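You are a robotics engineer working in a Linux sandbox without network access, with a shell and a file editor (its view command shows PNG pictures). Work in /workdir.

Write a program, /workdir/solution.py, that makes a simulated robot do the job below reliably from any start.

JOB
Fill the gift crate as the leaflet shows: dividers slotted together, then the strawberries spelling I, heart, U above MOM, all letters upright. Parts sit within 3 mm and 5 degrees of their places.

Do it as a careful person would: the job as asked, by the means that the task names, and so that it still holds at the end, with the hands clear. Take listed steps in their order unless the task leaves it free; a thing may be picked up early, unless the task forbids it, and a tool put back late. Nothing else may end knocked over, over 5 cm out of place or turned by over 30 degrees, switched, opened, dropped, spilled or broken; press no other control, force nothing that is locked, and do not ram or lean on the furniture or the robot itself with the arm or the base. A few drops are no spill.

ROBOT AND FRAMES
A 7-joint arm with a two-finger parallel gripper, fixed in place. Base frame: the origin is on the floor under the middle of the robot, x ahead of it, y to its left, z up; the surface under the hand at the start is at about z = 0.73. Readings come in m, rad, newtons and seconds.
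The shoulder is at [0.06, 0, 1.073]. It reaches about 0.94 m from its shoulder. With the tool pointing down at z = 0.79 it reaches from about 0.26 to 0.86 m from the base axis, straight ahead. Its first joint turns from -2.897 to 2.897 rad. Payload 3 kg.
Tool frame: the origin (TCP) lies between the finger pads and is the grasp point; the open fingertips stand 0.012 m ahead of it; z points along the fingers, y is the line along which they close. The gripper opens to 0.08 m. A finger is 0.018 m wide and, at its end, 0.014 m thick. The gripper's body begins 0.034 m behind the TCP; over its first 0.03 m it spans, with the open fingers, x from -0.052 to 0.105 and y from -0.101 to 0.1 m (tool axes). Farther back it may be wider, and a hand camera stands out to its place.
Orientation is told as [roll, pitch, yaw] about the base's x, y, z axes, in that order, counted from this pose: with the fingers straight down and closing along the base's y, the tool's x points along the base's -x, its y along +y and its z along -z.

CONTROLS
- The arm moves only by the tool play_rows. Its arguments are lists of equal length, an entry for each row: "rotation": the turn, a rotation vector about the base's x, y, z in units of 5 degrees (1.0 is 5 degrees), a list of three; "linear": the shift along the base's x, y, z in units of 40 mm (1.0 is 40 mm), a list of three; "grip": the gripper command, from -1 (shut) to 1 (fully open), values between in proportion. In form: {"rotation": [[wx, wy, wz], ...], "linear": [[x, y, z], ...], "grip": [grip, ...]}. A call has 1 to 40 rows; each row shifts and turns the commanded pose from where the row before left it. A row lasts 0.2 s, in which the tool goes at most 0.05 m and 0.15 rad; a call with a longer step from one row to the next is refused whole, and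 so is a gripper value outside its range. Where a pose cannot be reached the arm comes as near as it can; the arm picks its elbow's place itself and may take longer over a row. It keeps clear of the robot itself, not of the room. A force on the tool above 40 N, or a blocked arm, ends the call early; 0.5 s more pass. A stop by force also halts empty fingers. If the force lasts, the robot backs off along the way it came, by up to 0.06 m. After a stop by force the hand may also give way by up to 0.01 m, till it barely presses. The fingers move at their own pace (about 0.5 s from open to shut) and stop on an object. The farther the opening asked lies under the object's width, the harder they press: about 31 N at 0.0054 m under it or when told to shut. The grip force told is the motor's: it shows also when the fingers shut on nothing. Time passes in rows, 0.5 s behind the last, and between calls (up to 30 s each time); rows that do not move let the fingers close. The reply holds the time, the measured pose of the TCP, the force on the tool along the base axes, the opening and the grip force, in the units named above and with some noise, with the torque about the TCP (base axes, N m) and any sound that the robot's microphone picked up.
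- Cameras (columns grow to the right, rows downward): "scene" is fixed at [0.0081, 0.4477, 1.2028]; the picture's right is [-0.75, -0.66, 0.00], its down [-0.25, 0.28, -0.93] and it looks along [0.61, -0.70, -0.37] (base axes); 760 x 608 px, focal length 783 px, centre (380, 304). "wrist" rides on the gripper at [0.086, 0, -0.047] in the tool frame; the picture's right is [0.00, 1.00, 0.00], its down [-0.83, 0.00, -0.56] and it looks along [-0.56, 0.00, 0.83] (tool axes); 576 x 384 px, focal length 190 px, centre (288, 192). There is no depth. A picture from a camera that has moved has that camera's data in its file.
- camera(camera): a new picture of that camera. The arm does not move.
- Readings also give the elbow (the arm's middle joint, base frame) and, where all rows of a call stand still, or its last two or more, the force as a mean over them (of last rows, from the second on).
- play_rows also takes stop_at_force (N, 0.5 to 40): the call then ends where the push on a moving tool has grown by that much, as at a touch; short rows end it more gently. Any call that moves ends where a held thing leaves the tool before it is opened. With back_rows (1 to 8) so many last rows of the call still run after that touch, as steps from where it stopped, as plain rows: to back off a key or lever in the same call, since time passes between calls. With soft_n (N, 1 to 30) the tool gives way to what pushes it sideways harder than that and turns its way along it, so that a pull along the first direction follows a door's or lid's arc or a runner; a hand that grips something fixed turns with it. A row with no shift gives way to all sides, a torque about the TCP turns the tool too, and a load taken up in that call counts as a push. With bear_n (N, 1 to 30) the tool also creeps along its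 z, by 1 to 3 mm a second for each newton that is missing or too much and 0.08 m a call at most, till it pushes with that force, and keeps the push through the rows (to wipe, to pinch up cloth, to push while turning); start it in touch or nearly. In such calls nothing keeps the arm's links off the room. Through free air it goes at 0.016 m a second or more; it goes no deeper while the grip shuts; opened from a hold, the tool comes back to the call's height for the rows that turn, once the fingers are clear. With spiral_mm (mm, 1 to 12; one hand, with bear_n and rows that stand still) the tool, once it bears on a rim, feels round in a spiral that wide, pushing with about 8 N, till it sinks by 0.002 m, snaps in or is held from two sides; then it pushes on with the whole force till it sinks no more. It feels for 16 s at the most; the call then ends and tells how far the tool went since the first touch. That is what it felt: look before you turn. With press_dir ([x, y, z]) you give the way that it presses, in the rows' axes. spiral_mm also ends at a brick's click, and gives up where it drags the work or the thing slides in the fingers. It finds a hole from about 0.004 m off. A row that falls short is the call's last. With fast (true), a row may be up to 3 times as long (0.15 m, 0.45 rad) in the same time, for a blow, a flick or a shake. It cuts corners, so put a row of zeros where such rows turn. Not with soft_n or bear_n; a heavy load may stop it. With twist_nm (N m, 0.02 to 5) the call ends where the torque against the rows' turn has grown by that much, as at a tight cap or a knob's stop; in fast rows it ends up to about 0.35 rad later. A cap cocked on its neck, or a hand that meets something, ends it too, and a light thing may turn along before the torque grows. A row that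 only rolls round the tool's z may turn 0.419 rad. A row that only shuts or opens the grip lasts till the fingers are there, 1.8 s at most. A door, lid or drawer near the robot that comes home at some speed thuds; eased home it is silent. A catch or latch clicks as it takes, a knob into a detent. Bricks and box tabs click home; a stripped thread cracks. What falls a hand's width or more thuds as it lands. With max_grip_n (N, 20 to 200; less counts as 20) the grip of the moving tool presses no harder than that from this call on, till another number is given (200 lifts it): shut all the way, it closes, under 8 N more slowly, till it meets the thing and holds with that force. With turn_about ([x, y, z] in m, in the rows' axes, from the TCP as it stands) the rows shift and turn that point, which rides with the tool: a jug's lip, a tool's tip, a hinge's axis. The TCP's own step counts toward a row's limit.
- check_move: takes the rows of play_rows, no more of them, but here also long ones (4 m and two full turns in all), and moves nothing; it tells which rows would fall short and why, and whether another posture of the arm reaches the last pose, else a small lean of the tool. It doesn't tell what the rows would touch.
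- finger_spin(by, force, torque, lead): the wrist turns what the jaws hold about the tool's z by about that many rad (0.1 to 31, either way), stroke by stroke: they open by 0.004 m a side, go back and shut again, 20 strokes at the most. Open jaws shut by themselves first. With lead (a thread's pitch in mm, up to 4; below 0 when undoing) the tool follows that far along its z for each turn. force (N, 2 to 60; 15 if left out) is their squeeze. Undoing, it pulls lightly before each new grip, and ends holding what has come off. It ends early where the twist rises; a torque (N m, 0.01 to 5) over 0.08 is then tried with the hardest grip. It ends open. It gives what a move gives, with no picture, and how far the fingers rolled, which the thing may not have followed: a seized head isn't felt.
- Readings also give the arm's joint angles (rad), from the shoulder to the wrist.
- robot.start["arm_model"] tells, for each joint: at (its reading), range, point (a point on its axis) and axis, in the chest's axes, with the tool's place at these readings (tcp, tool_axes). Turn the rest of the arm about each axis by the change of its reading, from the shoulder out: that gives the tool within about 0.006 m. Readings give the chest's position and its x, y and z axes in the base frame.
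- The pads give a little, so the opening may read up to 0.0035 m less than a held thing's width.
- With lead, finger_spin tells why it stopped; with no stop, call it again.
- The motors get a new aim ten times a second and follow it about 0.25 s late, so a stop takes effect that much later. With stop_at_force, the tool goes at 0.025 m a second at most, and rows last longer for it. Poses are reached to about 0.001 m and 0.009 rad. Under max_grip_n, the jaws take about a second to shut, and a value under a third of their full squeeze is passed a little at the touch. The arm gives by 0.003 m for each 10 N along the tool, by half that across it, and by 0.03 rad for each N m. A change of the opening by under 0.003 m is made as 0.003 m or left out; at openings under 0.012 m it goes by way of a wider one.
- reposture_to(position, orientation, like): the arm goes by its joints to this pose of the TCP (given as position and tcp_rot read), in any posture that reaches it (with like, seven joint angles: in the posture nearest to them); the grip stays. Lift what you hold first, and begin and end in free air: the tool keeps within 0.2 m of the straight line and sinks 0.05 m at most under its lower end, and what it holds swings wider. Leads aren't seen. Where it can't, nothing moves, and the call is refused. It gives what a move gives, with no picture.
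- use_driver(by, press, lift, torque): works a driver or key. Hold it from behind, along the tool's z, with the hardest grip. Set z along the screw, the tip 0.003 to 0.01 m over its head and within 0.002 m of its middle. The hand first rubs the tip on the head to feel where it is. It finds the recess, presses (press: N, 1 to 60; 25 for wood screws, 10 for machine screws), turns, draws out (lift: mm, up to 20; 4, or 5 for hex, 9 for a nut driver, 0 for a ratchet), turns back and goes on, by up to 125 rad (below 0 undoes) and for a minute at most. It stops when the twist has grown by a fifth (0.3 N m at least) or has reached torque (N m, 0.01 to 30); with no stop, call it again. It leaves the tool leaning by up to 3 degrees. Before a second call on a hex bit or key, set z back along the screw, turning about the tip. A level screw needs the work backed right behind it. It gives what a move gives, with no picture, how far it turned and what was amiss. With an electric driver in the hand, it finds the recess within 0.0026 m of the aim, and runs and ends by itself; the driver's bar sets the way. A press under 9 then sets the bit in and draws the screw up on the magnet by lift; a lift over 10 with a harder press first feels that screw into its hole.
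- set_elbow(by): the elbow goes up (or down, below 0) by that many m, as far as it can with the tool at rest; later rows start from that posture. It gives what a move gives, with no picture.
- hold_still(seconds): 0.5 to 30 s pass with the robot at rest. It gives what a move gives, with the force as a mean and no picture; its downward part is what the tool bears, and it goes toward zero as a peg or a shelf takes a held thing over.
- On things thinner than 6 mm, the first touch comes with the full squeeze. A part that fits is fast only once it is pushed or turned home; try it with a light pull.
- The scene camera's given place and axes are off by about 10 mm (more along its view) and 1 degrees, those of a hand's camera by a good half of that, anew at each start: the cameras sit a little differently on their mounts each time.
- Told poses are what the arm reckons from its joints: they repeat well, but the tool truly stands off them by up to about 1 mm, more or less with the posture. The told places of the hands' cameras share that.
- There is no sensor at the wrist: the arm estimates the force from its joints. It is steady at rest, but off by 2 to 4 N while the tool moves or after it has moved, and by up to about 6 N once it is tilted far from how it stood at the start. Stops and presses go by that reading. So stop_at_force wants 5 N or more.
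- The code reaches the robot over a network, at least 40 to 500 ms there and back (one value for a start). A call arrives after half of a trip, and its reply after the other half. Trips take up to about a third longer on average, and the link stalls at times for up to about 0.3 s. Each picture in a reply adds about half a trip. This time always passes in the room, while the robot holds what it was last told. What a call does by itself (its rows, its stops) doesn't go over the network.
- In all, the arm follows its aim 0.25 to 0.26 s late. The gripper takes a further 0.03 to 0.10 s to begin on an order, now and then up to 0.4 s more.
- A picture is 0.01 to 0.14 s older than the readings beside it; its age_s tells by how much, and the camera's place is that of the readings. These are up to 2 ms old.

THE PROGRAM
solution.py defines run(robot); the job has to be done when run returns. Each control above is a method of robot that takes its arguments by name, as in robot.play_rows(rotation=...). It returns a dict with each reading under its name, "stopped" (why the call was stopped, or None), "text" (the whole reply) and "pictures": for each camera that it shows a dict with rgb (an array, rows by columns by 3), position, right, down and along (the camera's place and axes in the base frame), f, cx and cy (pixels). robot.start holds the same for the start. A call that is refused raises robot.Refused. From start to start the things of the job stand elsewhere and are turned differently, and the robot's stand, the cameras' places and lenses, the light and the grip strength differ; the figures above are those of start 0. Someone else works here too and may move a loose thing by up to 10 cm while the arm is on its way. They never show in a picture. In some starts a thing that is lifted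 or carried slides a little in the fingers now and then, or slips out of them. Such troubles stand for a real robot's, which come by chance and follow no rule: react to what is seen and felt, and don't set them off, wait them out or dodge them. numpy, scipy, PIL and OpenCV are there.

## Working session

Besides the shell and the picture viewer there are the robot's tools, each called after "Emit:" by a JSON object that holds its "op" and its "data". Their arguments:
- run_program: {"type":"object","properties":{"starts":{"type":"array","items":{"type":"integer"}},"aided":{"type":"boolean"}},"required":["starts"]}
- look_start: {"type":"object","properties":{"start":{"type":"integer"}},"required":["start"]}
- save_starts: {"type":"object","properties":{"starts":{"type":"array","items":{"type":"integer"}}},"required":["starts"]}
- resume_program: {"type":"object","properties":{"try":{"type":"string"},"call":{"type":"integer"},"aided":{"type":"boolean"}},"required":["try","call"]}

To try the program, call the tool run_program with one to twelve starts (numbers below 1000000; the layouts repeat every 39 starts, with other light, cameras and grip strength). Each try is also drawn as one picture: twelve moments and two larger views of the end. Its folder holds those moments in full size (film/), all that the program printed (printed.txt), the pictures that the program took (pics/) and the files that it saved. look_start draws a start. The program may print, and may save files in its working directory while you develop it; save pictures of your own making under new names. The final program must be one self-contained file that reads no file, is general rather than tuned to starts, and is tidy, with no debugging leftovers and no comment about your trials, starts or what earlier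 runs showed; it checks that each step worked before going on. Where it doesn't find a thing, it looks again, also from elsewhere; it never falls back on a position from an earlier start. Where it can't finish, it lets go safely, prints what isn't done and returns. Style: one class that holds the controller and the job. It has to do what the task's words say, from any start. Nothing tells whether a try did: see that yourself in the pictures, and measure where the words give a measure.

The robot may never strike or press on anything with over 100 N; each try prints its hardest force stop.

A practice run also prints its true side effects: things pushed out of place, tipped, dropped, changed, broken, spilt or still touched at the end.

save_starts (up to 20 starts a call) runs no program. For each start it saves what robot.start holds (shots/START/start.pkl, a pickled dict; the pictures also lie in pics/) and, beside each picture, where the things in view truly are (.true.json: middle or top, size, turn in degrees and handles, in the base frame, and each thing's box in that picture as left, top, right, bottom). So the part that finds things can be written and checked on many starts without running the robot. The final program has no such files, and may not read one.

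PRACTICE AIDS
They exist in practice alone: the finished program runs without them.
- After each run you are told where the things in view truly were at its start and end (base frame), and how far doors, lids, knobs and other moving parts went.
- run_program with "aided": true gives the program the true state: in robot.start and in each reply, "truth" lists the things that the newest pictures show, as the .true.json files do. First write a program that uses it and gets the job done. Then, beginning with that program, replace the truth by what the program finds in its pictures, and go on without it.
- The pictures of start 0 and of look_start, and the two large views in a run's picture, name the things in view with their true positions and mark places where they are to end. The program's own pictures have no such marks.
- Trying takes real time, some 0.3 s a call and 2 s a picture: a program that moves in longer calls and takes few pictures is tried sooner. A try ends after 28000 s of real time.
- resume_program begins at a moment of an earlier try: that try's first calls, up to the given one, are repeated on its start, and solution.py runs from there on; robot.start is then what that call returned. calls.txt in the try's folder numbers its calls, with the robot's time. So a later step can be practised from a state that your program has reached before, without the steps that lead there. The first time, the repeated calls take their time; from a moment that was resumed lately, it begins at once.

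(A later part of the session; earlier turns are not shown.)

```bash
cd /workdir && cat src/c_vision.py
```

```text
# ---------------------------------------------------------------- pictures

def make_view(picture, mount=np.eye(4)):
    """A picture with its camera; mount is the camera's true pose within its told one."""
    axes = np.array([picture[key] for key in ("right", "down", "along")], float).T
    told = frame(Rotation.from_matrix(axes).as_matrix(), picture["position"])
    image = np.asarray(picture["rgb"], np.float32)
    logs = np.log(cv2.GaussianBlur(image, (0, 0), 0.7) + 10)
    chroma = logs[..., ::2] - logs[..., 1:2]
    green = (chroma.max(2) < -0.01) & (logs[..., 1] > 4)
    table = np.median(logs[green], axis=0) if green.sum() > 500 else np.median(logs, axis=(0, 1))
    return SimpleNamespace(
        image=image, light=logs.mean(2) - table.mean(), chroma=chroma - (table[::2] - table[1]),
        told=told, pose=told @ mount, focal=float(picture["f"]), screens=[], slopes={},
        centre=np.array([picture["cx"], picture["cy"]]) - 0.5, size=np.array(image.shape[1::-1]))


def screened(view, things):
    """The same view, in which these things are known to hide what lies behind them."""
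    screens = view.screens + [(each.pose, each.shape.boxes) for each in things]
    return SimpleNamespace(**{**vars(view), "screens": screens})


def project(view, points):
    """Pixels of points given in the camera's frame."""
    return points[..., :2] / np.maximum(points[..., 2:], 1e-3) * view.focal + view.centre


def sample(image, pixels, how=cv2.INTER_LINEAR):
    grid = pixels.reshape(len(pixels), -1, 2).astype(np.float32)
    return cv2.remap(image, grid, None, how).reshape(pixels.shape[:-1] + image.shape[2:])


def in_sight(view, pose, points):
    """Which of a thing's points are in the picture and behind none of the view's screens."""
    local = apply(inv(view.pose) @ pose, points)
    pixels = project(view, local)
    seen = (local[:, 2] > 0.02) & (pixels > 4).all(1) & (pixels < view.size - 5).all(1)
    for place, boxes in view.screens:
        back = inv(place)
        seen &= ~blocked(apply(back @ pose, points), (back @ view.pose)[:3, 3], boxes)
    return seen


def berry_edges(shape, camera):
    """The egg's outline, the cup's rim and foot, and both flanks of the letter's strokes, as this
    camera sees them."""
    local = apply(camera, shape.body)
    hull = cv2.convexHull((local[:, :2] / local[:, 2:]).astype(np.float32), returnPoints=False)
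    ring = shape.body[hull[:, 0]]
    ring = np.vstack([ring, ring[:1]])
    eye = inv(camera)[:3, 3]
    run = np.r_[0, np.cumsum(norm(np.diff(unit(ring - eye), axis=0), axis=1))]
    even = np.linspace(0, run[-1], 64, endpoint=False)
    rings = [np.stack([np.interp(even, run, ring[:, k]) for k in range(3)], -1),
             oval(CUP_RIM, CUP_HEIGHT, 44), oval(CUP_FOOT, 0, 32)]
    outline = np.vstack(rings)
    ahead = np.vstack([unit(np.roll(each, -1, 0) - np.roll(each, 1, 0)) for each in rings])
    bare = ~behind_berry(outline, unit(eye - outline)) & (outline[:, 1] < 18.5 * MM)
    bare[:64] &= rings[0][:, 2] > CUP_HEIGHT
    bare[-32:] &= eye[2] < 0
    sight = unit(shape.points - eye)
    facing = (sight * shape.normals).sum(1) < -0.3
    stroke, direction = shape.points[facing], shape.directions[facing]
    aside = 1.2 * MM * unit(np.cross(direction, sight[facing]))
    points = np.vstack([outline[bare], stroke + aside, stroke - aside])
    directions = np.vstack([ahead[bare], direction, -direction])
    signs = np.r_[np.zeros(bare.sum()), np.full(2 * len(stroke), -shape.letter_sign)]
    free = norm(points[:, None] - shape.points, axis=2).min(1) > 1.1 * MM
    return points[free], directions[free], signs[free]


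def visible_edges(view, shape, pose):
    """Edge points of a thing with their pixels, normals and the sign of the step in brightness
    along the normal (0 where either may be)."""
    camera = inv(view.pose) @ pose
    if shape.body is None:
        own = ~blocked(shape.points, inv(camera)[:3, 3], shape.boxes)
        points, directions, signs = shape.points[own], shape.directions[own], np.zeros(own.sum())
    else:
        points, directions, signs = berry_edges(shape, camera)
    pixels = project(view, apply(camera, points))
    ahead = project(view, apply(camera, points + MM * directions)) - pixels
    scale = view.focal * MM / np.maximum(apply(camera, points)[:, 2], 1e-3)
    seen = in_sight(view, pose, points) & (norm(ahead, axis=1) > 0.15 * scale)
    return points[seen], pixels[seen], unit(ahead[seen, ::-1] * [1, -1]), signs[seen]


def match_edges(view, shape, pose, reach):
    """Looks for the picture's edges within reach (pixels) of the model's."""
    points, pixels, normals, signs = visible_edges(view, shape, pose)
    if not len(points):
        return SimpleNamespace(points=points, pixels=pixels, normals=normals, signs=signs,
                               offsets=signs, weights=signs)
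    steps = np.arange(-reach - 1, reach + 1.01, 0.5)
    tangents = normals[:, ::-1] * [1, -1]
    grid = (pixels[:, None, None] + steps[:, None, None] * normals[:, None, None]
            + np.array([[-1], [0], [1]]) * tangents[:, None, None])
    colours = sample(view.image, grid, cv2.INTER_CUBIC).mean(2)
    change = colours[:, 2:] - colours[:, :-2]
    strength = np.where(signs[:, None] == 0, norm(change, axis=2), signs[:, None] * change.sum(2) / 1.7)
    before, here, after = strength[:, :-2], strength[:, 1:-1], strength[:, 2:]
    steps = steps[2:-2]
    merit = np.where((here > before) & (here >= after), here, 0) / (1 + (steps / (0.6 * reach)) ** 2)
    best = np.arange(len(points)), merit.argmax(1)
    bend = np.minimum(before[best] - 2 * here[best] + after[best], -1e-6)
    offsets = steps[best[1]] + np.clip(0.25 * (before[best] - after[best]) / bend, -0.5, 0.5)
    weights = np.clip((here[best] - 4) / 8, 0, 1) * (merit[best] > 0)
    return SimpleNamespace(points=points, pixels=pixels + offsets[:, None] * normals,
                           normals=normals, signs=signs, offsets=offsets, weights=weights)


def edge_equations(view, match, camera, softness):
    """Misfits of matched edges, their robust weights, and how they change with a twist of the
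    thing and with a twist of the camera."""
    local = apply(camera, match.points)
    misfit = ((project(view, local) - match.pixels) * match.normals).sum(1)
    pull = np.c_[match.normals, -(match.normals * local[:, :2]).sum(1) / local[:, 2]]
    pull *= view.focal / local[:, 2:]
    own = pull @ camera[:3, :3]
    weights = match.weights / (1 + (misfit / softness) ** 2)
    return misfit, weights, np.c_[own, np.cross(match.points, own)], -np.c_[pull, np.cross(local, pull)]


def fit(views, shape, pose, freedom, reaches=(4, 3, 2, 2), prior=None):
    """Refines a pose on the edges in the views. Freedom tells how far (mm, degrees, in the
    thing's axes) it is expected to lie from the prior pose. The quality is the share of the
    model's edges that the pictures bear out."""
    prior = pose if prior is None else prior
    stiffness = np.diag(1 / (np.array(freedom) * [MM, MM, MM, DEG, DEG, DEG]) ** 2)
    for reach in reaches:
        matches = [match_edges(view, shape, pose, reach) for view in views]
        for _ in range(4):
            normal, drive = stiffness.copy(), -stiffness @ to_twist(inv(prior) @ pose)
            for view, match in zip(views, matches):
                misfit, weights, slope, _ = edge_equations(view, match, inv(view.pose) @ pose, reach / 4)
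                normal += slope.T @ (slope * weights[:, None])
                drive -= slope.T @ (misfit * weights)
            pose = pose @ from_twist(np.linalg.solve(normal, drive))
    matches = [match_edges(view, shape, pose, 2) for view in views]
    good = np.concatenate([m.weights * (np.abs(m.offsets) < 0.9) for m in matches])
    letter = np.concatenate([m.signs != 0 for m in matches])
    points = np.vstack([m.points for m in matches])
    return SimpleNamespace(shape=shape, pose=pose, sure=True, matches=matches, points=points, good=good,
                           quality=good.sum() / max(len(good), 30),
                           letter=good[letter].sum() / max(letter.sum(), 10))


def slope_images(view, blur):
    """Slopes of the brightness and of the colour, as a vector and as a tensor, kept below one."""
    if blur not in view.slopes:
        smooth = cv2.GaussianBlur(np.dstack([view.light, view.chroma]), (0, 0), blur)
        gx, gy = (cv2.Sobel(smooth, cv2.CV_32F, *order) * blur / 8 for order in ((1, 0), (0, 1)))
        xx, xy, yy = (gx * gx).sum(2), (gx * gy).sum(2), (gy * gy).sum(2)
        size = xx + yy + 0.04 ** 2
        view.slopes[blur] = (np.dstack([gx[..., 0], gy[..., 0]]) / np.sqrt(size)[..., None],
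                             np.dstack([xx - yy, 2 * xy]) / size[..., None])
    return view.slopes[blur]


def level_grid(radius, step):
    line = np.arange(-(radius // step), radius // step + 1) * step
    return np.array([(x, y, 0) for x in line for y in line if np.hypot(x, y) <= radius])


def search(view, shape, poses, radius, keep=1):
    """Shifts each pose over a level grid and returns those whose edges agree best."""
    distance = max((inv(view.pose) @ poses[0])[2, 3], 0.05)
    step = max(1.2 * distance / view.focal, radius / 12)
    vector, tensor = slope_images(view, 1.0 if step < 2 * distance / view.focal else 2.0)
    shifts, ranked = level_grid(radius, step), []
    for pose in poses:
        points, _, normals, signs = visible_edges(view, shape, pose)
        if len(points) < 20:
            continue
        every = slice(None, None, 1 + len(points) // 150)
        points, (nx, ny), signs = points[every], normals[every].T, signs[every]
        pixels = project(view, apply(inv(view.pose) @ pose, points) + (shifts @ view.pose[:3, :3])[:, None])
        merit = (sample(tensor, pixels) * np.c_[nx * nx - ny * ny, 2 * nx * ny]).sum(2)
        if signs.any():
            merit = np.where(signs == 0, merit, signs * (sample(vector, pixels) * np.c_[nx, ny]).sum(2))
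        merit = merit.sum(1) / (len(points) + 10)
        ranked.append((merit.max(), frame(None, shifts[merit.argmax()]) @ pose))
    return [pose for _, pose in sorted(ranked, key=lambda entry: -entry[0])[:keep]]


def from_above(view, image, z, step):
    """The image laid on the level plane at z within the arm's reach, and each cell's place."""
    x, y = np.meshgrid(np.arange(0.0, 1.05, step), np.arange(-0.95, 0.95, step), indexing="ij")
    places = np.dstack([x, y, 0 * x + z])
    local = apply(inv(view.pose), places)
    pixels = np.where(local[..., 2:] > 0.02, project(view, local), -9)
    return sample(image, pixels), places


def disc_mean(image, radius):
    x, y = np.mgrid[-int(radius):int(radius) + 1, -int(radius):int(radius) + 1]
    disc = (np.hypot(x, y) <= radius).astype(np.float32)
    return cv2.filter2D(image, -1, disc / disc.sum())


def peaks(view, merit, places, least, spacing, count):
    """The places of the highest peaks that are in sight and about within the arm's reach."""
    high = (merit > least) & (norm(places[..., :2] - SHOULDER[:2], axis=2) < 0.97)
    places = places[high][np.argsort(-merit[high])]
    places, found = places[in_sight(view, np.eye(4), places)], []
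    while len(found) < count and len(places):
        found.append(places[0])
        places = places[norm(places - places[0], axis=1) > spacing]
    return found


def woodness(view):
    return np.clip((view.chroma[..., 0] - view.chroma[..., 1] - 0.25) / 0.15, 0, 1)


def greenness(view):
    return np.clip((0.11 - view.chroma[..., 0]) / 0.05, 0, 1) * (view.chroma[..., 1] > -0.12)


def best_of(fits):
    return max(filter(None, fits), key=lambda found: found.quality, default=None)


def distinct(fits, spacing):
    """The fits from best to worst, without those that lie on a better one."""
    kept = []
    for found in sorted(fits, key=lambda each: -each.quality):
        if all(apart(found.pose, other.pose) > spacing for other in kept):
            kept.append(found)
    return kept


def find_crate_near(view, pose, radius, calibrated=True):
    """Before the camera is calibrated, the crate may also seem to stand too high or too low."""
    heights = [0] if calibrated else np.arange(-20, 21, 4) * MM
    freedom = (30, 30, 0.5, 0.1, 0.1, 20) if calibrated else (30, 30, 10, 2, 2, 20)
    poses = [pose @ level(0, 0, z, yaw * DEG) for z in heights for yaw in (-2, 0, 2)]
    return best_of(fit([view], CRATE, start, freedom, (5, 3, 2, 2))
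                   for start in search(view, CRATE, poses, radius, keep=1 if calibrated else 6))


def find_crate(view, calibrated=True):
    wood, places = from_above(view, woodness(view), TABLE_Z + CRATE_HEIGHT / 2, 5 * MM)
    fits = []
    for x, y, _ in peaks(view, disc_mean(wood, 14) - 0.5 * disc_mean(wood, 30), places, 0.3, 0.07, 5):
        poses = [level(x, y, TABLE_Z, yaw) for yaw in np.arange(0, 180, 4) * DEG]
        fits += [find_crate_near(view, start, 15 * MM, calibrated)
                 for start in search(view, CRATE, poses, 30 * MM, keep=2)]
        if fits and fits[-1] and best_of(fits).quality > 0.85:
            break
    return best_of(fits)


def find_leaflet(view, near):
    """The leaflet's front edge has paper behind it, and bare table before it and at its ends."""
    along = np.linspace(-0.2, 0.2, 41)
    paper = [(x, 6 * MM, 10 * MM) for x in along]
    bare = [(x, -8 * MM, 0) for x in along] + [(x, y * MM, 0) for x in (-0.23, 0.23) for y in range(0, 30, 4)]
    paper += [(x, y * MM, 1.77 * y * MM) for x in (-0.204, 0.204) for y in range(8, 100, 8)]
    green = greenness(view)
    white = (1 - green) * (1 - woodness(view)) * (view.light > -0.15)
    shifts, best = level_grid(0.2, 6 * MM), (0.55, None)
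    for yaw in np.arange(-44, 45, 2) * DEG:
        pose = level(*near[:2], TABLE_Z, azimuth(near) - np.pi / 2 + yaw)
        merit = sum(sample(image, project(view, apply(inv(view.pose), apply(pose, points) + shifts[:, None]))).mean(1)
                    for image, points in ((white - green, paper), (green - white, bare))) / 2
        if merit.max() > best[0]:
            best = merit.max(), frame(None, shifts[merit.argmax()]) @ pose
    return best[1]


def find_divider_near(view, pose, radius):
    """An upright divider that stands about at this pose; its length tells which kind it is."""
    fits = {}
    for shape in (LONG, SHORT):
        for start in search(view, shape, [pose @ level(0, 0, 0, yaw * DEG) for yaw in (-2, 0, 2)], radius):
            fits[shape.name] = fit([view], shape, start, (10, 10, 0.5, 0.5, 0.3, 5), (3, 2, 2))
    found = fits.get(LONG.name)
    if found:
        ends = [found.good[side * found.points[:, 0] > SHORT.length / 2 + 3 * MM] for side in (1, -1)]
        if min(end.mean() if len(end) else 1 for end in ends) < 0.55:
            found = fits.get(SHORT.name)
    if not found or found.quality < 0.7:
        return None
    top = [(x, 0, DIVIDER_HEIGHT - MM) for x in np.linspace(-0.45, 0.45, 15) * found.shape.length]
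    chroma = sample(view.chroma, project(view, apply(inv(view.pose) @ found.pose, top)))
    return found if np.median(chroma[:, 0]) < SLAT_COLOUR[0] + 0.1 else None


def rack_slots(rack):
    return [thing(LONG, rack @ level(0, k * RACK_PITCH, RACK_TOP)) for k in (-1, 0, 1)]


def find_dividers_in(view, rack):
    slots = rack_slots(rack)
    fits = [find_divider_near(screened(view, [other for other in slots if other is not slot]), slot.pose, 8 * MM)
            for slot in slots]
    return [found for found in fits if found]


def find_rack(view, crate):
    wood, places = from_above(view, woodness(view), TABLE_Z + RACK_TOP, 5 * MM)
    wood *= (np.abs(apply(inv(crate), places)[..., :2]) > CRATE_HALF + 15 * MM).any(2)
    fits = []
    for x, y, _ in peaks(view, disc_mean(wood, 11) - 0.5 * disc_mean(wood, 26), places, 0.2, 0.06, 4):
        poses = [level(x, y, TABLE_Z, yaw) for yaw in np.arange(0, 180, 3) * DEG]
        fits += [fit([screened(view, rack_slots(start))], RACK, start, (30, 30, 0.5, 0.1, 0.1, 20), (5, 3, 2, 2))
                 for start in search(view, RACK, poses, 45 * MM, keep=3)]
    return best_of(fits)


def colour_misfit(shape, chroma, light):
    """Squared distance from a berry's colour, in units of its usual spread."""
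    spread = 0.045 + 0.09 * np.abs(shape.colour[:2])
    return (((chroma - shape.colour[:2]) / spread) ** 2).sum(-1) + ((light - shape.colour[2]) / 0.4) ** 2


def likeness(view, shape, pose):
    """How well the picture shows the berry's letter on its coat, from 0 to 1."""
    camera = inv(view.pose) @ pose
    pixels = []
    for points, normals in ((shape.coat, shape.coat_normals), (shape.points, shape.normals)):
        facing = (unit(inv(camera)[:3, 3] - points) * normals).sum(1) > 0.35
        pixels.append(project(view, apply(camera, points[facing & in_sight(view, pose, points)])))
    if min(map(len, pixels)) < 8:
        return 0.0
    coat, letter = (sample(view.light, each) for each in pixels)
    own = colour_misfit(shape, sample(view.chroma, pixels[0]), coat) < 14
    even = own & (np.abs(coat - np.median(coat)) < 0.45)
    contrast = np.clip(shape.letter_sign * (letter - coat[:, None]) / 0.25, -1, 1).mean()
    return max(contrast, 0) * min(1, even.mean() / 0.9)


def fit_berry(view, shape, pose, freedom=(8, 8, 3, 2, 2, 15), prior=None):
    found = fit([view], shape, pose, freedom, (3, 2, 2, 2), prior)
    found.quality *= likeness(view, shape, found.pose)
    return found


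def find_berry_near(view, shape, place, radius):
    """An upright berry near this place, whichever way it is turned."""
    poses = [level(*place, yaw) for yaw in np.arange(0, 360, 10) * DEG]
    starts = [search(view, shape, poses[k:k + 6], radius) for k in range(0, 36, 6)]
    return best_of(fit_berry(view, shape, start[0]) for start in starts if start)


def roundness(view, z, step):
    """For each level place, how much of a berry-sized ring of edges lies around it."""
    colours, _ = from_above(view, np.dstack([view.light, 2 * view.chroma]), z, step)
    gx, gy = (cv2.Sobel(colours, cv2.CV_32F, *order) / 8 for order in ((1, 0), (0, 1)))
    xx, xy, yy = (gx * gx).sum(2), (gx * gy).sum(2), (gy * gy).sum(2)
    size = xx + yy + 0.05 ** 2
    y, x = np.mgrid[-12:13, -12:13]
    ring = np.exp(-((np.hypot(x, y) * step - 21 * MM) / (5 * MM)) ** 2)
    angle = 2 * np.arctan2(y, x)
    return (cv2.filter2D((xx - yy) / size, -1, ring * np.cos(angle))
            + cv2.filter2D(2 * xy / size, -1, ring * np.sin(angle))) / ring.sum()


def find_berries(view, wanted):
    """The likeliest upright berries in the view, no more of each kind than are wanted."""
    z, step, berries = TABLE_Z + 2 * MM, 2.5 * MM, []
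    rings = np.clip(roundness(view, z + BERRY_AXIS, step), 0, 0.4)
    for shape in BERRIES:
        count, fits = sum(each is shape for each in wanted), []
        likely = np.exp(-colour_misfit(shape, view.chroma, view.light) / 6).astype(np.float32)
        likely, places = from_above(view, likely, z + BERRY_AXIS, step)
        for x, y, _ in peaks(view, disc_mean(likely, 5.5) * rings, places, 0.03, 0.03, 6):
            if sum(found.quality > SURE for found in fits) >= count:
                break
            found = find_berry_near(view, shape, (x, y, z), 14 * MM)
            fits = distinct(fits + [found] * bool(found and found.quality > 0.3), 20 * MM)
        berries += fits[:count]
    return distinct(berries, 20 * MM)


def solve_mount(views, matches, crate):
    """The camera's mount and the crate's pose that explain all views of the crate at once, with
    the worst view's misfit in pixels."""
    mount, start = np.eye(4), level(*crate[:2, 3], TABLE_Z, yaw_of(crate))
    stiffness = np.diag(1 / (np.array([6, 6, 6, 1, 1, 1, 50, 50, 0.3, 0.1, 0.1, 20])
                             * np.tile([MM, MM, MM, DEG, DEG, DEG], 2)) ** 2)
    for softness in (30, 10, 3, 1, 1, 0.5, 0.5, 0.5):
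        normal, worst = stiffness.copy(), 0.0
        drive = -stiffness @ np.r_[to_twist(mount), to_twist(inv(start) @ crate)]
        for view, match in zip(views, matches):
            misfit, weights, own, camera = edge_equations(view, match, inv(view.told @ mount) @ crate, softness)
            slope = np.c_[camera, own]
            normal += slope.T @ (slope * weights[:, None])
            drive -= slope.T @ (misfit * weights)
            worst = max(worst, np.percentile(np.abs(misfit[match.weights > 0.5]), 70))
        step = np.linalg.solve(normal, drive)
        mount, crate = mount @ from_twist(step[:6]), crate @ from_twist(step[6:])
    return mount, crate, worst
```

```bash
cd /workdir && cat src/c_wide.py src/d_plan.py
```

```text
# ---------------------------------------------------------------- parts that lie anyhow

def poses_from(rotations, middles, shape):
    poses = np.tile(np.eye(4), (len(middles), 1, 1))
    poses[:, :3, :3] = rotations.as_matrix()
    poses[:, :3, 3] = middles - poses[:, :3, :3] @ shape.middle
    return poses


def middle_of(part):
    return apply(part.pose, part.shape.middle)


def pixels_of(view, poses, points):
    """Pixels of the points for each of many poses, and the eye's place in each pose's frame."""
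    cameras = (inv(view.pose) @ poses).astype(np.float32)
    local = points.astype(np.float32) @ cameras[:, :3, :3].transpose(0, 2, 1) + cameras[:, None, :3, 3]
    return project(view, local), -np.einsum("nij,ni->nj", cameras[:, :3, :3], cameras[:, :3, 3])


def swarm(merit, shape, poses, spread):
    """The best pose that random steps from these lead to. The steps (mm, degrees) shrink from round
    to round, while the poorer poses are given up."""
    chance, spread = np.random.default_rng(len(poses)), np.array(spread) * [MM, MM, MM, DEG, DEG, DEG]
    merits = np.concatenate([merit(poses[k:k + 3000]) for k in range(0, len(poses), 3000)])
    for stage, count in enumerate((200, 150, 100, 60, 40, 25, 15, 10, 8)):
        best = np.argsort(-merits)[:count]
        brood = min(2400 // len(best), 100)
        steps = chance.normal(size=(len(best), brood, 6)) * chance.random((len(best), brood, 1)) * spread * 0.85 ** stage
        steps[:, 0] = 0
        steps = steps.reshape(-1, 6)
        tried = np.repeat(poses[best], brood, 0) @ poses_from(Rotation.from_rotvec(steps[:, 3:]),
                                                              shape.middle + steps[:, :3], shape)
        merits = merit(tried).reshape(-1, brood)
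        poses, merits = tried.reshape(-1, brood, 4, 4)[np.arange(len(best)), merits.argmax(1)], merits.max(1)
    return poses[np.argsort(-merits)]


def colour_odds(view, colour, spread):
    """From 1 where a pixel is far likelier on a thing of this colour than elsewhere in the picture, to -1."""
    colours, step = np.dstack([view.chroma, view.light]), np.array([0.04, 0.04, 0.15])
    cells = np.ravel_multi_index(np.clip(colours / step + 24, 0, 47).astype(int).transpose(2, 0, 1), (48,) * 3)
    usual = gaussian_filter(np.bincount(cells.ravel(), minlength=48 ** 3).reshape((48,) * 3) / cells.size, 0.8)
    usual = usual.ravel()[cells] / step.prod() + 0.05
    own = np.exp(-(((colours - colour) / spread) ** 2).sum(2) / 2) / (np.prod(spread) * (2 * np.pi) ** 1.5)
    return ((own - usual) / (own + usual)).astype(np.float32)


def covered(view, pose, hulls):
    """The pixels that these convex clouds of points cover."""
    mask = np.zeros(view.light.shape, np.uint8)
    for points in hulls:
        local = apply(inv(view.pose) @ pose, points)
        if (local[:, 2] > 0.01).all():
            cv2.fillConvexPoly(mask, cv2.convexHull(np.round(project(view, local)).astype(np.int32)), 1)
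    return mask > 0


def berry_merit(views, shape, known):
    """Rates poses by how well the berry's coat, cup, leaves and letter cover pixels that look so."""
    looks = []
    for view in views:
        coat = colour_odds(view, shape.colour - [0, 0, 0.2], np.r_[0.045 + 0.09 * np.abs(shape.colour[:2]), 0.45])
        cup, gap = colour_odds(view, CUP_COLOUR, (0.08, 0.06, 0.4)), colour_odds(view, GAP_COLOUR, (0.12, 0.09, 0.4))
        leaf = cv2.dilate(colour_odds(view, LEAF_COLOUR, (0.1, 0.2, 0.4)), np.ones((3, 3)))
        stroke = np.clip(cv2.morphologyEx(shape.letter_sign * view.light, cv2.MORPH_TOPHAT, np.ones((9, 9))) / 0.3 - 1, 0, 1)
        stroke = cv2.dilate(stroke, np.ones((3, 3)))
        maps = np.array([np.maximum(coat, stroke - 0.6), cup, gap, leaf + 0.6, stroke - 0.4])
        for other in known:
            if other.shape.body is not None:
                maps[:, covered(view, other.pose, [other.shape.solid])] = -0.4
        maps[:, covered(view, view.hand, corners_of(view.screens[0][1]))] = 0
        looks.append([cv2.GaussianBlur(each, (0, 0), 1.0) for each in maps])
    letter, normals = shape.points[::3], shape.normals[::3]

    def merit(poses):
        total = 0
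        for view, maps in zip(views, looks):
            pixels, eyes = pixels_of(view, poses, np.vstack([shape.skin, letter]))
            towards = unit(eyes - shape.middle)
            shown = np.hstack([shape.shown[NEAREST_DIRECTION.query(towards)[1]],
                               0.35 / len(letter) * np.maximum(towards @ normals.T, 0)])
            kinds = np.r_[shape.kinds, [LETTER] * len(letter)]
            for kind, each in enumerate(maps):
                total += (sample(each, pixels[:, kinds == kind]) * shown[:, kinds == kind]).sum(1)
        return total / len(views)
    return merit


def known_edges(view, known):
    """The pixels that lie on the straight edges of known things, or on the leaflet."""
    mask = np.zeros(view.light.shape, np.uint8)
    for other in known:
        if other.shape is LEAFLET:
            mask |= covered(view, other.pose, corners_of(other.shape.boxes))
        elif other.shape.body is None:
            _, pixels, normals, _ = visible_edges(view, other.shape, other.pose)
            ends = pixels[:, None] + np.array([[-4], [4]]) * (normals[:, None, ::-1] * [1, -1])
            cv2.polylines(mask, np.round(ends).astype(np.int32), False, 1, 2)
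    return mask


def face_points(shape):
    x = shape.length / 2 - 5 * MM
    return np.array([(u, 0, v * DIVIDER_HEIGHT) for u in np.linspace(-x, x, 10) for v in (0.27, 0.73)])


def divider_merit(views, shape, known):
    """Rates poses by how well the slat's edges lie on edges that no known thing explains, and its faces on
    even, pale wood."""
    points, directions, faces, face = shape.points[::3], shape.directions[::3], shape.faces[::3], face_points(shape)
    maps = []
    for view in views:
        tensor = slope_images(view, 1.3)[1]
        pale = colour_odds(view, SLAT_COLOUR, (0.045, 0.06, 0.45)) - 0.5 * norm(tensor, axis=2)
        for other in known:
            if is_divider(other.shape) or other.shape is LEAFLET:
                pale[covered(view, other.pose, corners_of(other.shape.boxes))] = -0.3
        maps.append((tensor * (1 - 0.8 * known_edges(view, known)[..., None].astype(np.float32)), pale))

    def merit(poses):
        total = 0
        for view, (tensor, pale) in zip(views, maps):
            pixels, eyes = pixels_of(view, poses, np.vstack([points, points + MM * directions, face]))
            pixels, ahead, inside = np.split(pixels, [len(points), 2 * len(points)], axis=1)
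            facing = sum((eyes[:, None, k] - points[:, k]) * faces[:, k] > 0 for k in range(3)) > 0
            tx, ty = unit(ahead - pixels).transpose(2, 0, 1)
            along = (sample(tensor, pixels) * np.dstack([ty * ty - tx * tx, -2 * tx * ty])).sum(2)
            total += 0.7 * (along * facing).sum(1) / np.maximum(facing.sum(1), 1) + 0.3 * sample(pale, inside).mean(1)
        return total / len(views)
    return merit


def sunk_into(other, points):
    """How deep each cloud of points reaches into the other thing, beyond a millimetre."""
    local = apply(inv(other.pose), points).astype(np.float32)
    depth = 0
    for low, high in other.shape.boxes:
        inside = np.minimum(local - low, high - local)
        depth = np.maximum(depth, np.minimum(np.minimum(inside[..., 0], inside[..., 1]), inside[..., 2]).max(-1) - MM)
    return depth


def pose_rating(views, shape, known):
    """Rates poses by the pictures, less what speaks against them: floating high, or lying within a solid."""
    merit = (divider_merit if is_divider(shape) else berry_merit)(views, shape, known)
    solids = [other for other in known if other.shape.body is None and other.shape is not LEAFLET]

    def rating(poses):
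        points = shape.solid[::5] @ poses[:, :3, :3].transpose(0, 2, 1) + poses[:, None, :3, 3]
        lowest = points[..., 2].min(1) - TABLE_Z
        sunk = sum(sunk_into(other, points) for other in solids)
        return merit(poses) - 20 * np.abs(lowest - np.clip(lowest, -MM, 45 * MM)) - 40 * sunk
    return rating


def scattered(shape, near, radius):
    """Many poses, any way up, within the radius of a point."""
    chance, count = np.random.default_rng(0), 30000 if is_divider(shape) else 8000
    angle, distance = chance.uniform(0, 2 * np.pi, count), radius * np.sqrt(chance.random(count))
    middles = np.c_[near[0] + distance * np.cos(angle), near[1] + distance * np.sin(angle),
                    TABLE_Z + chance.uniform(2, 50, count) * MM]
    if is_divider(shape):
        angles = chance.uniform(-1, 1, (count, 3)) * [np.pi, 15 * DEG, np.pi]
        return poses_from(Rotation.from_euler("xyz", angles), middles, shape)
    return poses_from(Rotation.random(count, chance), middles, shape)


def notch_contrast(views, shape, pose):
    """How much the places of a divider's notches differ from the wood beside them."""
    sides = np.unique(shape.notches * [1, 0, 1], axis=0)
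    notches = np.c_[np.round(sides[:, 0] / SLOT_X) * SLOT_X, sides[:, 1:]]
    total = 0
    for view in views:
        camera = inv(view.pose) @ pose
        face_on = unit(inv(camera)[:3, 3] - notches)[:, 1]
        inside, beside = (sample(np.dstack([view.light, 2 * view.chroma]), project(view, apply(camera, points)))
                          for points in (notches, notches + 3.5 * (sides - notches)))
        total += np.mean(np.minimum(norm(inside - beside, axis=1), 0.5) * face_on ** 2 * in_sight(view, pose, notches))
    return total


def divider_judge(views, shape, known):
    """Fits a divider, and judges it by those of its edges that are its own and by whether its faces are wood."""
    masks, face = [known_edges(view, known) for view in views], face_points(shape)

    def judged(pose):
        found = fit(views, shape, pose, (4, 4, 4, 12, 12, 12), (5, 4, 3, 2, 2))
        own = np.concatenate([mask[tuple(np.clip(match.pixels.round(), 0, view.size - 1).astype(int).T[::-1])] == 0
                              for view, mask, match in zip(views, masks, found.matches)])
        wood = np.concatenate([sample(woodness(view), project(view, apply(inv(view.pose) @ found.pose, face)))
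                               [in_sight(view, found.pose, face)] for view in views])
        found.edges = found.good[own].sum() / max(own.sum(), 0.65 * len(own), 90)
        found.merit = wood.sum() / max(len(wood), 10)
        found.quality = found.edges * min(1, found.merit / 0.7)
        found.sure = found.quality > 0.62
        return found
    return judged


def berry_judge(views, shape, rating):
    """Fits a berry, and judges it by its edges and its colours."""
    def judged(pose):
        found = fit(views, shape, pose, (4, 4, 4, 12, 12, 12), (5, 4, 3, 2, 2))
        found.edges, found.merit = found.quality, rating(found.pose[None])[0]
        found.quality = 0.65 * found.edges + 0.35 * found.merit
        found.sure = found.edges > 0.5 and found.merit > 0.2
        return found
    return judged


def find_anyhow(views, guess, known, radius):
    """The likeliest pose of a part within the radius of the guessed one, whichever way up it lies."""
    shape, divider = guess.shape, is_divider(guess.shape)
    rating = pose_rating(views, shape, known)
    views = [screened(view, known) for view in views]
    judged = divider_judge(views, shape, known) if divider else berry_judge(views, shape, rating)
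    found = judged(guess.pose)
    if found.quality < 0.72:
        spread = (25, 8, 8, 40, 8, 8) if divider else (8, 8, 8, 35, 35, 35)
        rough = swarm(rating, shape, scattered(shape, middle_of(guess), radius), spread)
        found = best_of([found] + [judged(pose) for pose in rough])
    if divider:
        flipped = found.pose @ frame(turn(x=np.pi), 2 * shape.middle)
        as_found, over = (notch_contrast(views, shape, pose) + 0.03 * pose[2, 2] for pose in (found.pose, flipped))
        if over > as_found:
            found = judged(flipped)
    return found


# ---------------------------------------------------------------- what the arm can do

PLACES = [SimpleNamespace(shape=shape, within=level(x * MM, y * MM, CRATE_FLOOR, yaw * DEG))
          for shape, x, y, yaw in (
              (LONG, 0, 0, 0), (SHORT, -28, 0, 90), (SHORT, 28, 0, 90),
              (BERRY_I, -56, 34, 0), (BERRY_HEART, 0, 34, 0), (BERRY_U, 56, 34, 0),
              (BERRY_M, -56, -34, 0), (BERRY_O, 0, -34, 0), (BERRY_M, 56, -34, 0))]
EMPTY_PASS_Z = TABLE_Z + 76 * MM
LADEN_PASS_Z = TABLE_Z + 51 * MM
HOVER = 48 * MM
OPEN = 80 * MM
GRIP_LIMIT = 130
ROUNDS = 22
RELEASE_LEANS = np.array([turn(y=pitch * DEG) @ turn(x=roll * DEG)
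                          for pitch in range(-35, 66, 5) for roll in range(-15, 16, 5)])

# How the fingers raise a divider that lies on the rim. Each step gives, in mm, the first pad's place from the
# divider's foot, the opening, and the height over the rim of the ledges behind the pads.
SCOOP = ((-6, 36, -3), (-2, 20, -3), (-2, 20, 9), (-2, 16, 12), (-2, 12, 15), (-2, 7, 16), (-2, 7, 28))


def wrist_turn(hand):
    """The hand's yaw as the last joint has to make it."""
    return wrap(yaw_of(hand) - azimuth(hand[:3, 3]) - 45 * DEG) + 45 * DEG


def wrist_strain(hand):
    return abs(wrist_turn(hand) - 45 * DEG)


def reachable(hand):
    """Whether the arm, with its elbow up, can hold the hand so, and without folding its wrist over."""
    axis = hand[:3, 2]
    flange = hand[:3, 3] + 0.207 * axis
    forearm = outward(flange)
    for _ in range(3):
        ahead = unit(forearm - axis * (forearm @ axis))
        wrist = flange - 0.088 * ahead
        span = norm(wrist - SHOULDER)
        opening = np.arccos(min(1, (span ** 2 + FOREARM ** 2 - UPPER_ARM ** 2) / (2 * span * FOREARM)))
        dip = np.arcsin((SHOULDER - wrist)[2] / span) + opening + 12 * DEG
        forearm = np.cos(dip) * outward(wrist) - [0, 0, np.sin(dip)]
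    unfolded = axis @ (np.sin(dip) * outward(wrist) + [0, 0, np.cos(dip)]) > 0.1 or tilt_of(hand) < 10 * DEG
    last_joint = wrap(np.arctan2(-ahead @ hand[:3, 1], ahead @ hand[:3, 0]) - 45 * DEG)
    return bool(0.27 < span < UPPER_ARM + FOREARM - 6 * MM and unfolded
                and max(abs(last_joint), wrist_strain(hand)) < 155 * DEG - tilt_of(hand) / 4)


def between(start, goal, step, swing):
    """Poses from start to goal, a row apart, that turn the way round which the wrist can go."""
    ends = []
    for hand in (start, goal):
        lean = to_twist(hand @ level(0, 0, 0, -yaw_of(hand)))[3:]
        ends.append(np.r_[hand[:3, 3], lean, azimuth(hand[:3, 3]) + wrist_turn(hand)])
    span = ends[1] - ends[0]
    count = int(max(norm(span[:3]) / step, (norm(span[3:6]) + abs(span[6])) / swing)) + 1
    return [frame(turn(*each[3:6]) @ turn(z=each[6]), each[:3]) for each in np.linspace(*ends, count + 1)[1:]]


def outward(point):
    return np.array([np.cos(azimuth(point)), np.sin(azimuth(point)), 0])


def pulled_in(hand, by):
    return frame(None, -by * outward(hand[:3, 3])) @ hand


def within_reach(hand):
    return pulled_in(hand, max(0, norm(hand[:2, 3] - SHOULDER[:2]) - 0.785))


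def backed(hand, by=HOVER):
    return hand @ level(0, 0, by)


def clearance(hand, opening, things, approach=0.0):
    """The least gap between the hand and any of the things, also over this much of its straight approach."""
    boxes = hand_boxes(opening) + [[0, 0, 0], [0, 0, approach]]
    return min([1] + [gap_to_boxes(apply(inv(hand) @ other.pose, other.shape.solid), boxes)
                      for other in things if apart(other.pose, hand) < 0.5])


def roomiest(hands, opening, things):
    return max(hands, key=lambda hand: reachable(hand) - 0.01 * wrist_strain(hand)
               + 100 * min(clearance(hand, opening, things), 5 * MM))


def way_out(view, part, others, tried):
    """The level shift that takes a part onto bare table and away from the known things, unlike those tried.
    A divider that doesn't lie flat is only drawn lengthwise."""
    outline, green = apply(part.pose, part.shape.solid), greenness(view).astype(np.float32)
    edges = cKDTree(np.vstack([apply(other.pose, other.shape.solid if other.shape is LEAFLET else other.shape.points)[:, :2]
                               for other in others]))

    def room(shift):
        swept = np.vstack([outline + share * shift for share in (0.3, 0.7, 1.1, 1.5)])
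        bare = sample(green, project(view, apply(inv(view.pose), swept * [1, 1, 0] + [0, 0, TABLE_Z]))).mean()
        return (bare + np.minimum(edges.query(swept[:, :2])[0] / (25 * MM), 1).mean() - 2 * shift @ outward(outline[0])
                - 0.5 * sum(norm(shift - each) < 20 * MM for each in tried))

    if is_divider(part.shape) and np.ptp(outline[:, 2]) > 7 * MM:
        return max((side * 35 * MM * unit(part.pose[:3, 0] * [1, 1, 0]) for side in (1, -1)), key=room)
    return max(oval((35 * MM, 35 * MM), 0, 16), key=room)


def headroom(hand, opening, things):
    """How far the hand may sink before it is too near the table, the crate's floor or the rack's."""
    corners = apply(hand, corners_of(hand_boxes(opening)))
    floor = np.full(corners.shape[:2], TABLE_Z)
    for other in things:
        if other.shape is CRATE or other.shape is RACK:
            size = other.shape.plate[1]
            floor[(np.abs(apply(inv(other.pose), corners)[..., :2]) < size[:2] + 2 * MM).all(2)] = TABLE_Z + size[2]
    floor[:-3] += 1.5 * MM
    floor[-3:] += 4 * MM
    return (corners[..., 2] - floor).min()


def hold(cost, hand, opening, kind, spare=0.0):
    """A way to grip a part. Spare is how much higher than the hand's given pose it still works."""
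    return SimpleNamespace(cost=cost + wrist_strain(hand) / 2, hand=hand, opening=opening, kind=kind, spare=spare)


def grips_across(part):
    """Grips of a berry's egg from above its letter: deep or shallow, upright or leaning."""
    base = part.pose if tilt_of(part.pose) > 8 * DEG else level(*part.pose[:3, 3], yaw_of(part.pose))
    for pitch, roll, yaw in product(range(-30, 31, 5), range(-20, 21, 5), (90, -90)):
        centred = base @ frame(turn(y=roll * DEG) @ turn(x=pitch * DEG) @ turn(z=yaw * DEG),
                               (0, BERRY_WIDEST, BERRY_AXIS))
        deepest = 4.5 - 0.11 * abs(pitch) - 0.17 * abs(roll)
        lean = np.hypot(pitch, 1.3 * roll) + 25 * (abs(roll) > 5 or abs(pitch) > 20) + 2 * (yaw < 0)
        for cost, depth, opening in ((0, deepest, 50), (4, deepest, 43), (12, min(deepest, -1), 43), (20, -5.5, 43)):
            yield hold(lean + cost, backed(centred, FINGERTIP - depth * MM), opening * MM, "across")


def tilt_left(up):
    """The tilts that a held berry has at each of the RELEASE_LEANS, given its up in the hand's frame."""
    return np.arccos(np.clip(RELEASE_LEANS[:, 2] @ up, -1, 1))


def pinches(part):
    """Grips of a fallen berry wherever two sides of it face each other, best where the hand can then right it."""
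    middle = middle_of(part)
    cloud = (apply(part.pose, part.shape.hull) - middle) / MM
    aside, tip = np.array(list(product((-7, 0, 7), (-12, -8, -4, 0, 3, 6, 9, 12)))).T[..., None]
    for pitch, roll, yaw in product(range(-30, 61, 10), (-15, 0, 15), range(0, 360, 10)):
        rotation = turn(z=yaw * DEG) @ turn(y=pitch * DEG) @ turn(x=roll * DEG)
        local = cloud @ rotation
        x, y, z = local.T
        path = (np.abs(x - aside) < 8) & (z > tip + 1)
        touches = []
        for side in (-1, 1):
            reach = np.where(path, side * y, -99)
            share = np.exp((reach - reach.max(1, keepdims=True)) / 0.7)
            touches.append(share @ local / share.sum(1, keepdims=True))
        span, centre = touches[1] - touches[0], (touches[1] + touches[0]) / 2
        skew = np.hypot(span[:, 0], span[:, 2]) / np.maximum(span[:, 1], 1)
        slope = 1 - span[:, 1] / np.ptp(y)
        left = tilt_left(part.pose[:3, 2] @ rotation).min() / DEG
        costs = (15 + 0.1 * np.hypot(pitch, 2 * roll) + np.clip(0.7 * (left - 15), 0, 35) + 150 * slope + 150 * skew ** 2
                 + 1.5 * np.clip(tip[:, 0] + 5 - centre[:, 2], 0, 5) + 0.5 * np.abs(aside[:, 0] - centre[:, 0]))
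        for k in np.flatnonzero((slope < 0.25) & (skew < 0.45) & (centre[:, 2] < tip[:, 0] + 14)):
            hand = frame(rotation, middle) @ level(aside[k, 0] * MM, centre[k, 1] * MM, FINGERTIP + tip[k, 0] * MM)
            yield hold(costs[k], hand, (span[k, 1] + 12) * MM, "pinch")


def spots_along(shape):
    """Where along a divider it may be gripped, each with its cost: best where the fingers fit into the crate."""
    best, end = 17 if shape is SHORT else -3, shape.length / MM / 2 - 3
    for along in [best, *np.linspace(-end, end, 17)]:
        yield 0.15 * abs(along - best) + 25 * (not fingers_fit(shape, along * MM)), along * MM


def fingers_fit(shape, along):
    return abs(along) < 65 * MM if shape is LONG else 14 * MM < abs(along) < 52 * MM


def divider_grips(part):
    """Grips by the faces of a divider that stands or leans, by the edges of one that lies, and the scoop."""
    length_way, up = part.pose[:3, 0], part.pose[:3, 2]
    for flip in (1, -1):
        across = unit(np.cross((0, 0, 1), flip * length_way))
        line = frame(np.c_[flip * length_way, across, np.cross(flip * length_way, across)], middle_of(part))
        slope, roll = np.arcsin(line[2, 0]), np.arctan2(-up @ across, up @ line[:3, 2])
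        standing = abs(np.cos(roll)) > 0.64
        lean = wrap(2 * roll + (0 if standing else np.pi)) / 2
        for (cost, along), share, pitch in product(spots_along(part.shape), (0, 0.5, 1), {0, round(slope / DEG / 3) * 3}):
            rolled = np.clip(share * lean, -22 * DEG, 22 * DEG)
            rotation = turn(y=pitch * DEG) @ turn(x=rolled)
            cost += 0.5 * abs(lean - rolled) / DEG + 0.1 * abs(rolled) / DEG + 0.3 * abs(pitch)
            if standing:
                hand = line @ frame(rotation, (along, *turn(x=lean)[1:, 2] * 6 * MM))
                yield hold(cost, backed(hand, 6 * MM), 22 * MM, "faces")
                yield hold(cost + 8, backed(hand, 9 * MM), 14 * MM, "faces")
            else:
                hand = line @ frame(rotation, (along, 0, 0))
                yield hold(cost + 30, backed(hand, FINGERTIP - 6 * MM), 36 * MM, "edges", 6.5 * MM)
                yield hold(cost + 36, backed(hand, FINGERTIP - 6 * MM), 30 * MM, "edges", 6.5 * MM)
                yield hold(cost + 42, backed(hand, FINGERTIP - 1.5 * MM), 30 * MM, "edges", 2 * MM)
        on_rim = abs(line[2, 3] - TABLE_Z - CRATE_HEIGHT - 2 * MM) < 3 * MM
        if on_rim and not standing and abs(slope) < 3 * DEG and abs(lean) < 10 * DEG:
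            for cost, along in spots_along(part.shape):
                under = level(*line[:2, 3], TABLE_Z + CRATE_HEIGHT, np.arctan2(line[1, 0], line[0, 0]))
                scoop = hold(cost, under @ level(along, 0, -9 * MM), SCOOP[0][1] * MM, "scoop")
                scoop.side = np.sign(up @ across)
                yield scoop


def grips(part):
    if is_divider(part.shape):
        return list(divider_grips(part))
    tilt = tilt_of(part.pose)
    return [*(grips_across(part) if tilt < 40 * DEG else ()), *(pinches(part) if tilt > 8 * DEG else ())]


def misplacement(part, target):
    """How far a part's middle lies from where the target has it, and by how much it is turned. The ends of a
    divider are hidden in their slots, where it can't lie much off lengthwise."""
    shift, flips = apply(inv(target), middle_of(part)) - part.shape.middle, (0,)
    if is_divider(part.shape):
        shift[0], flips = max(0, abs(shift[0]) - 5 * MM), (0, np.pi)
    return norm(shift), min(swing_between(target @ level(0, 0, 0, flip), part.pose) for flip in flips)


def divider_feet(part, target):
    """Where the two ends of a divider's foot are in its target's frame."""
    return apply(inv(target) @ part.pose, [(side * part.shape.length / 2, 0, 0) for side in (-1, 1)])


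def is_nearly_home(part, target):
    """Whether a berry stands upright in its cell, or a divider in its slots."""
    if not is_divider(part.shape):
        return tilt_of(part.pose) < 8 * DEG and apart(part.pose, target) < 16 * MM
    feet = divider_feet(part, target)
    return (tilt_of(part.pose) < 12 * DEG and abs(feet[:, 0].sum()) < 12 * MM
            and (np.abs(feet[:, 1]) < 3.5 * MM).all() and (feet[:, 2] < DIVIDER_HEIGHT - 5 * MM).all())


def is_over(pose, crate):
    return (np.abs(apply(inv(crate), pose[:3, 3])[:2]) < CRATE_HALF).all()
```

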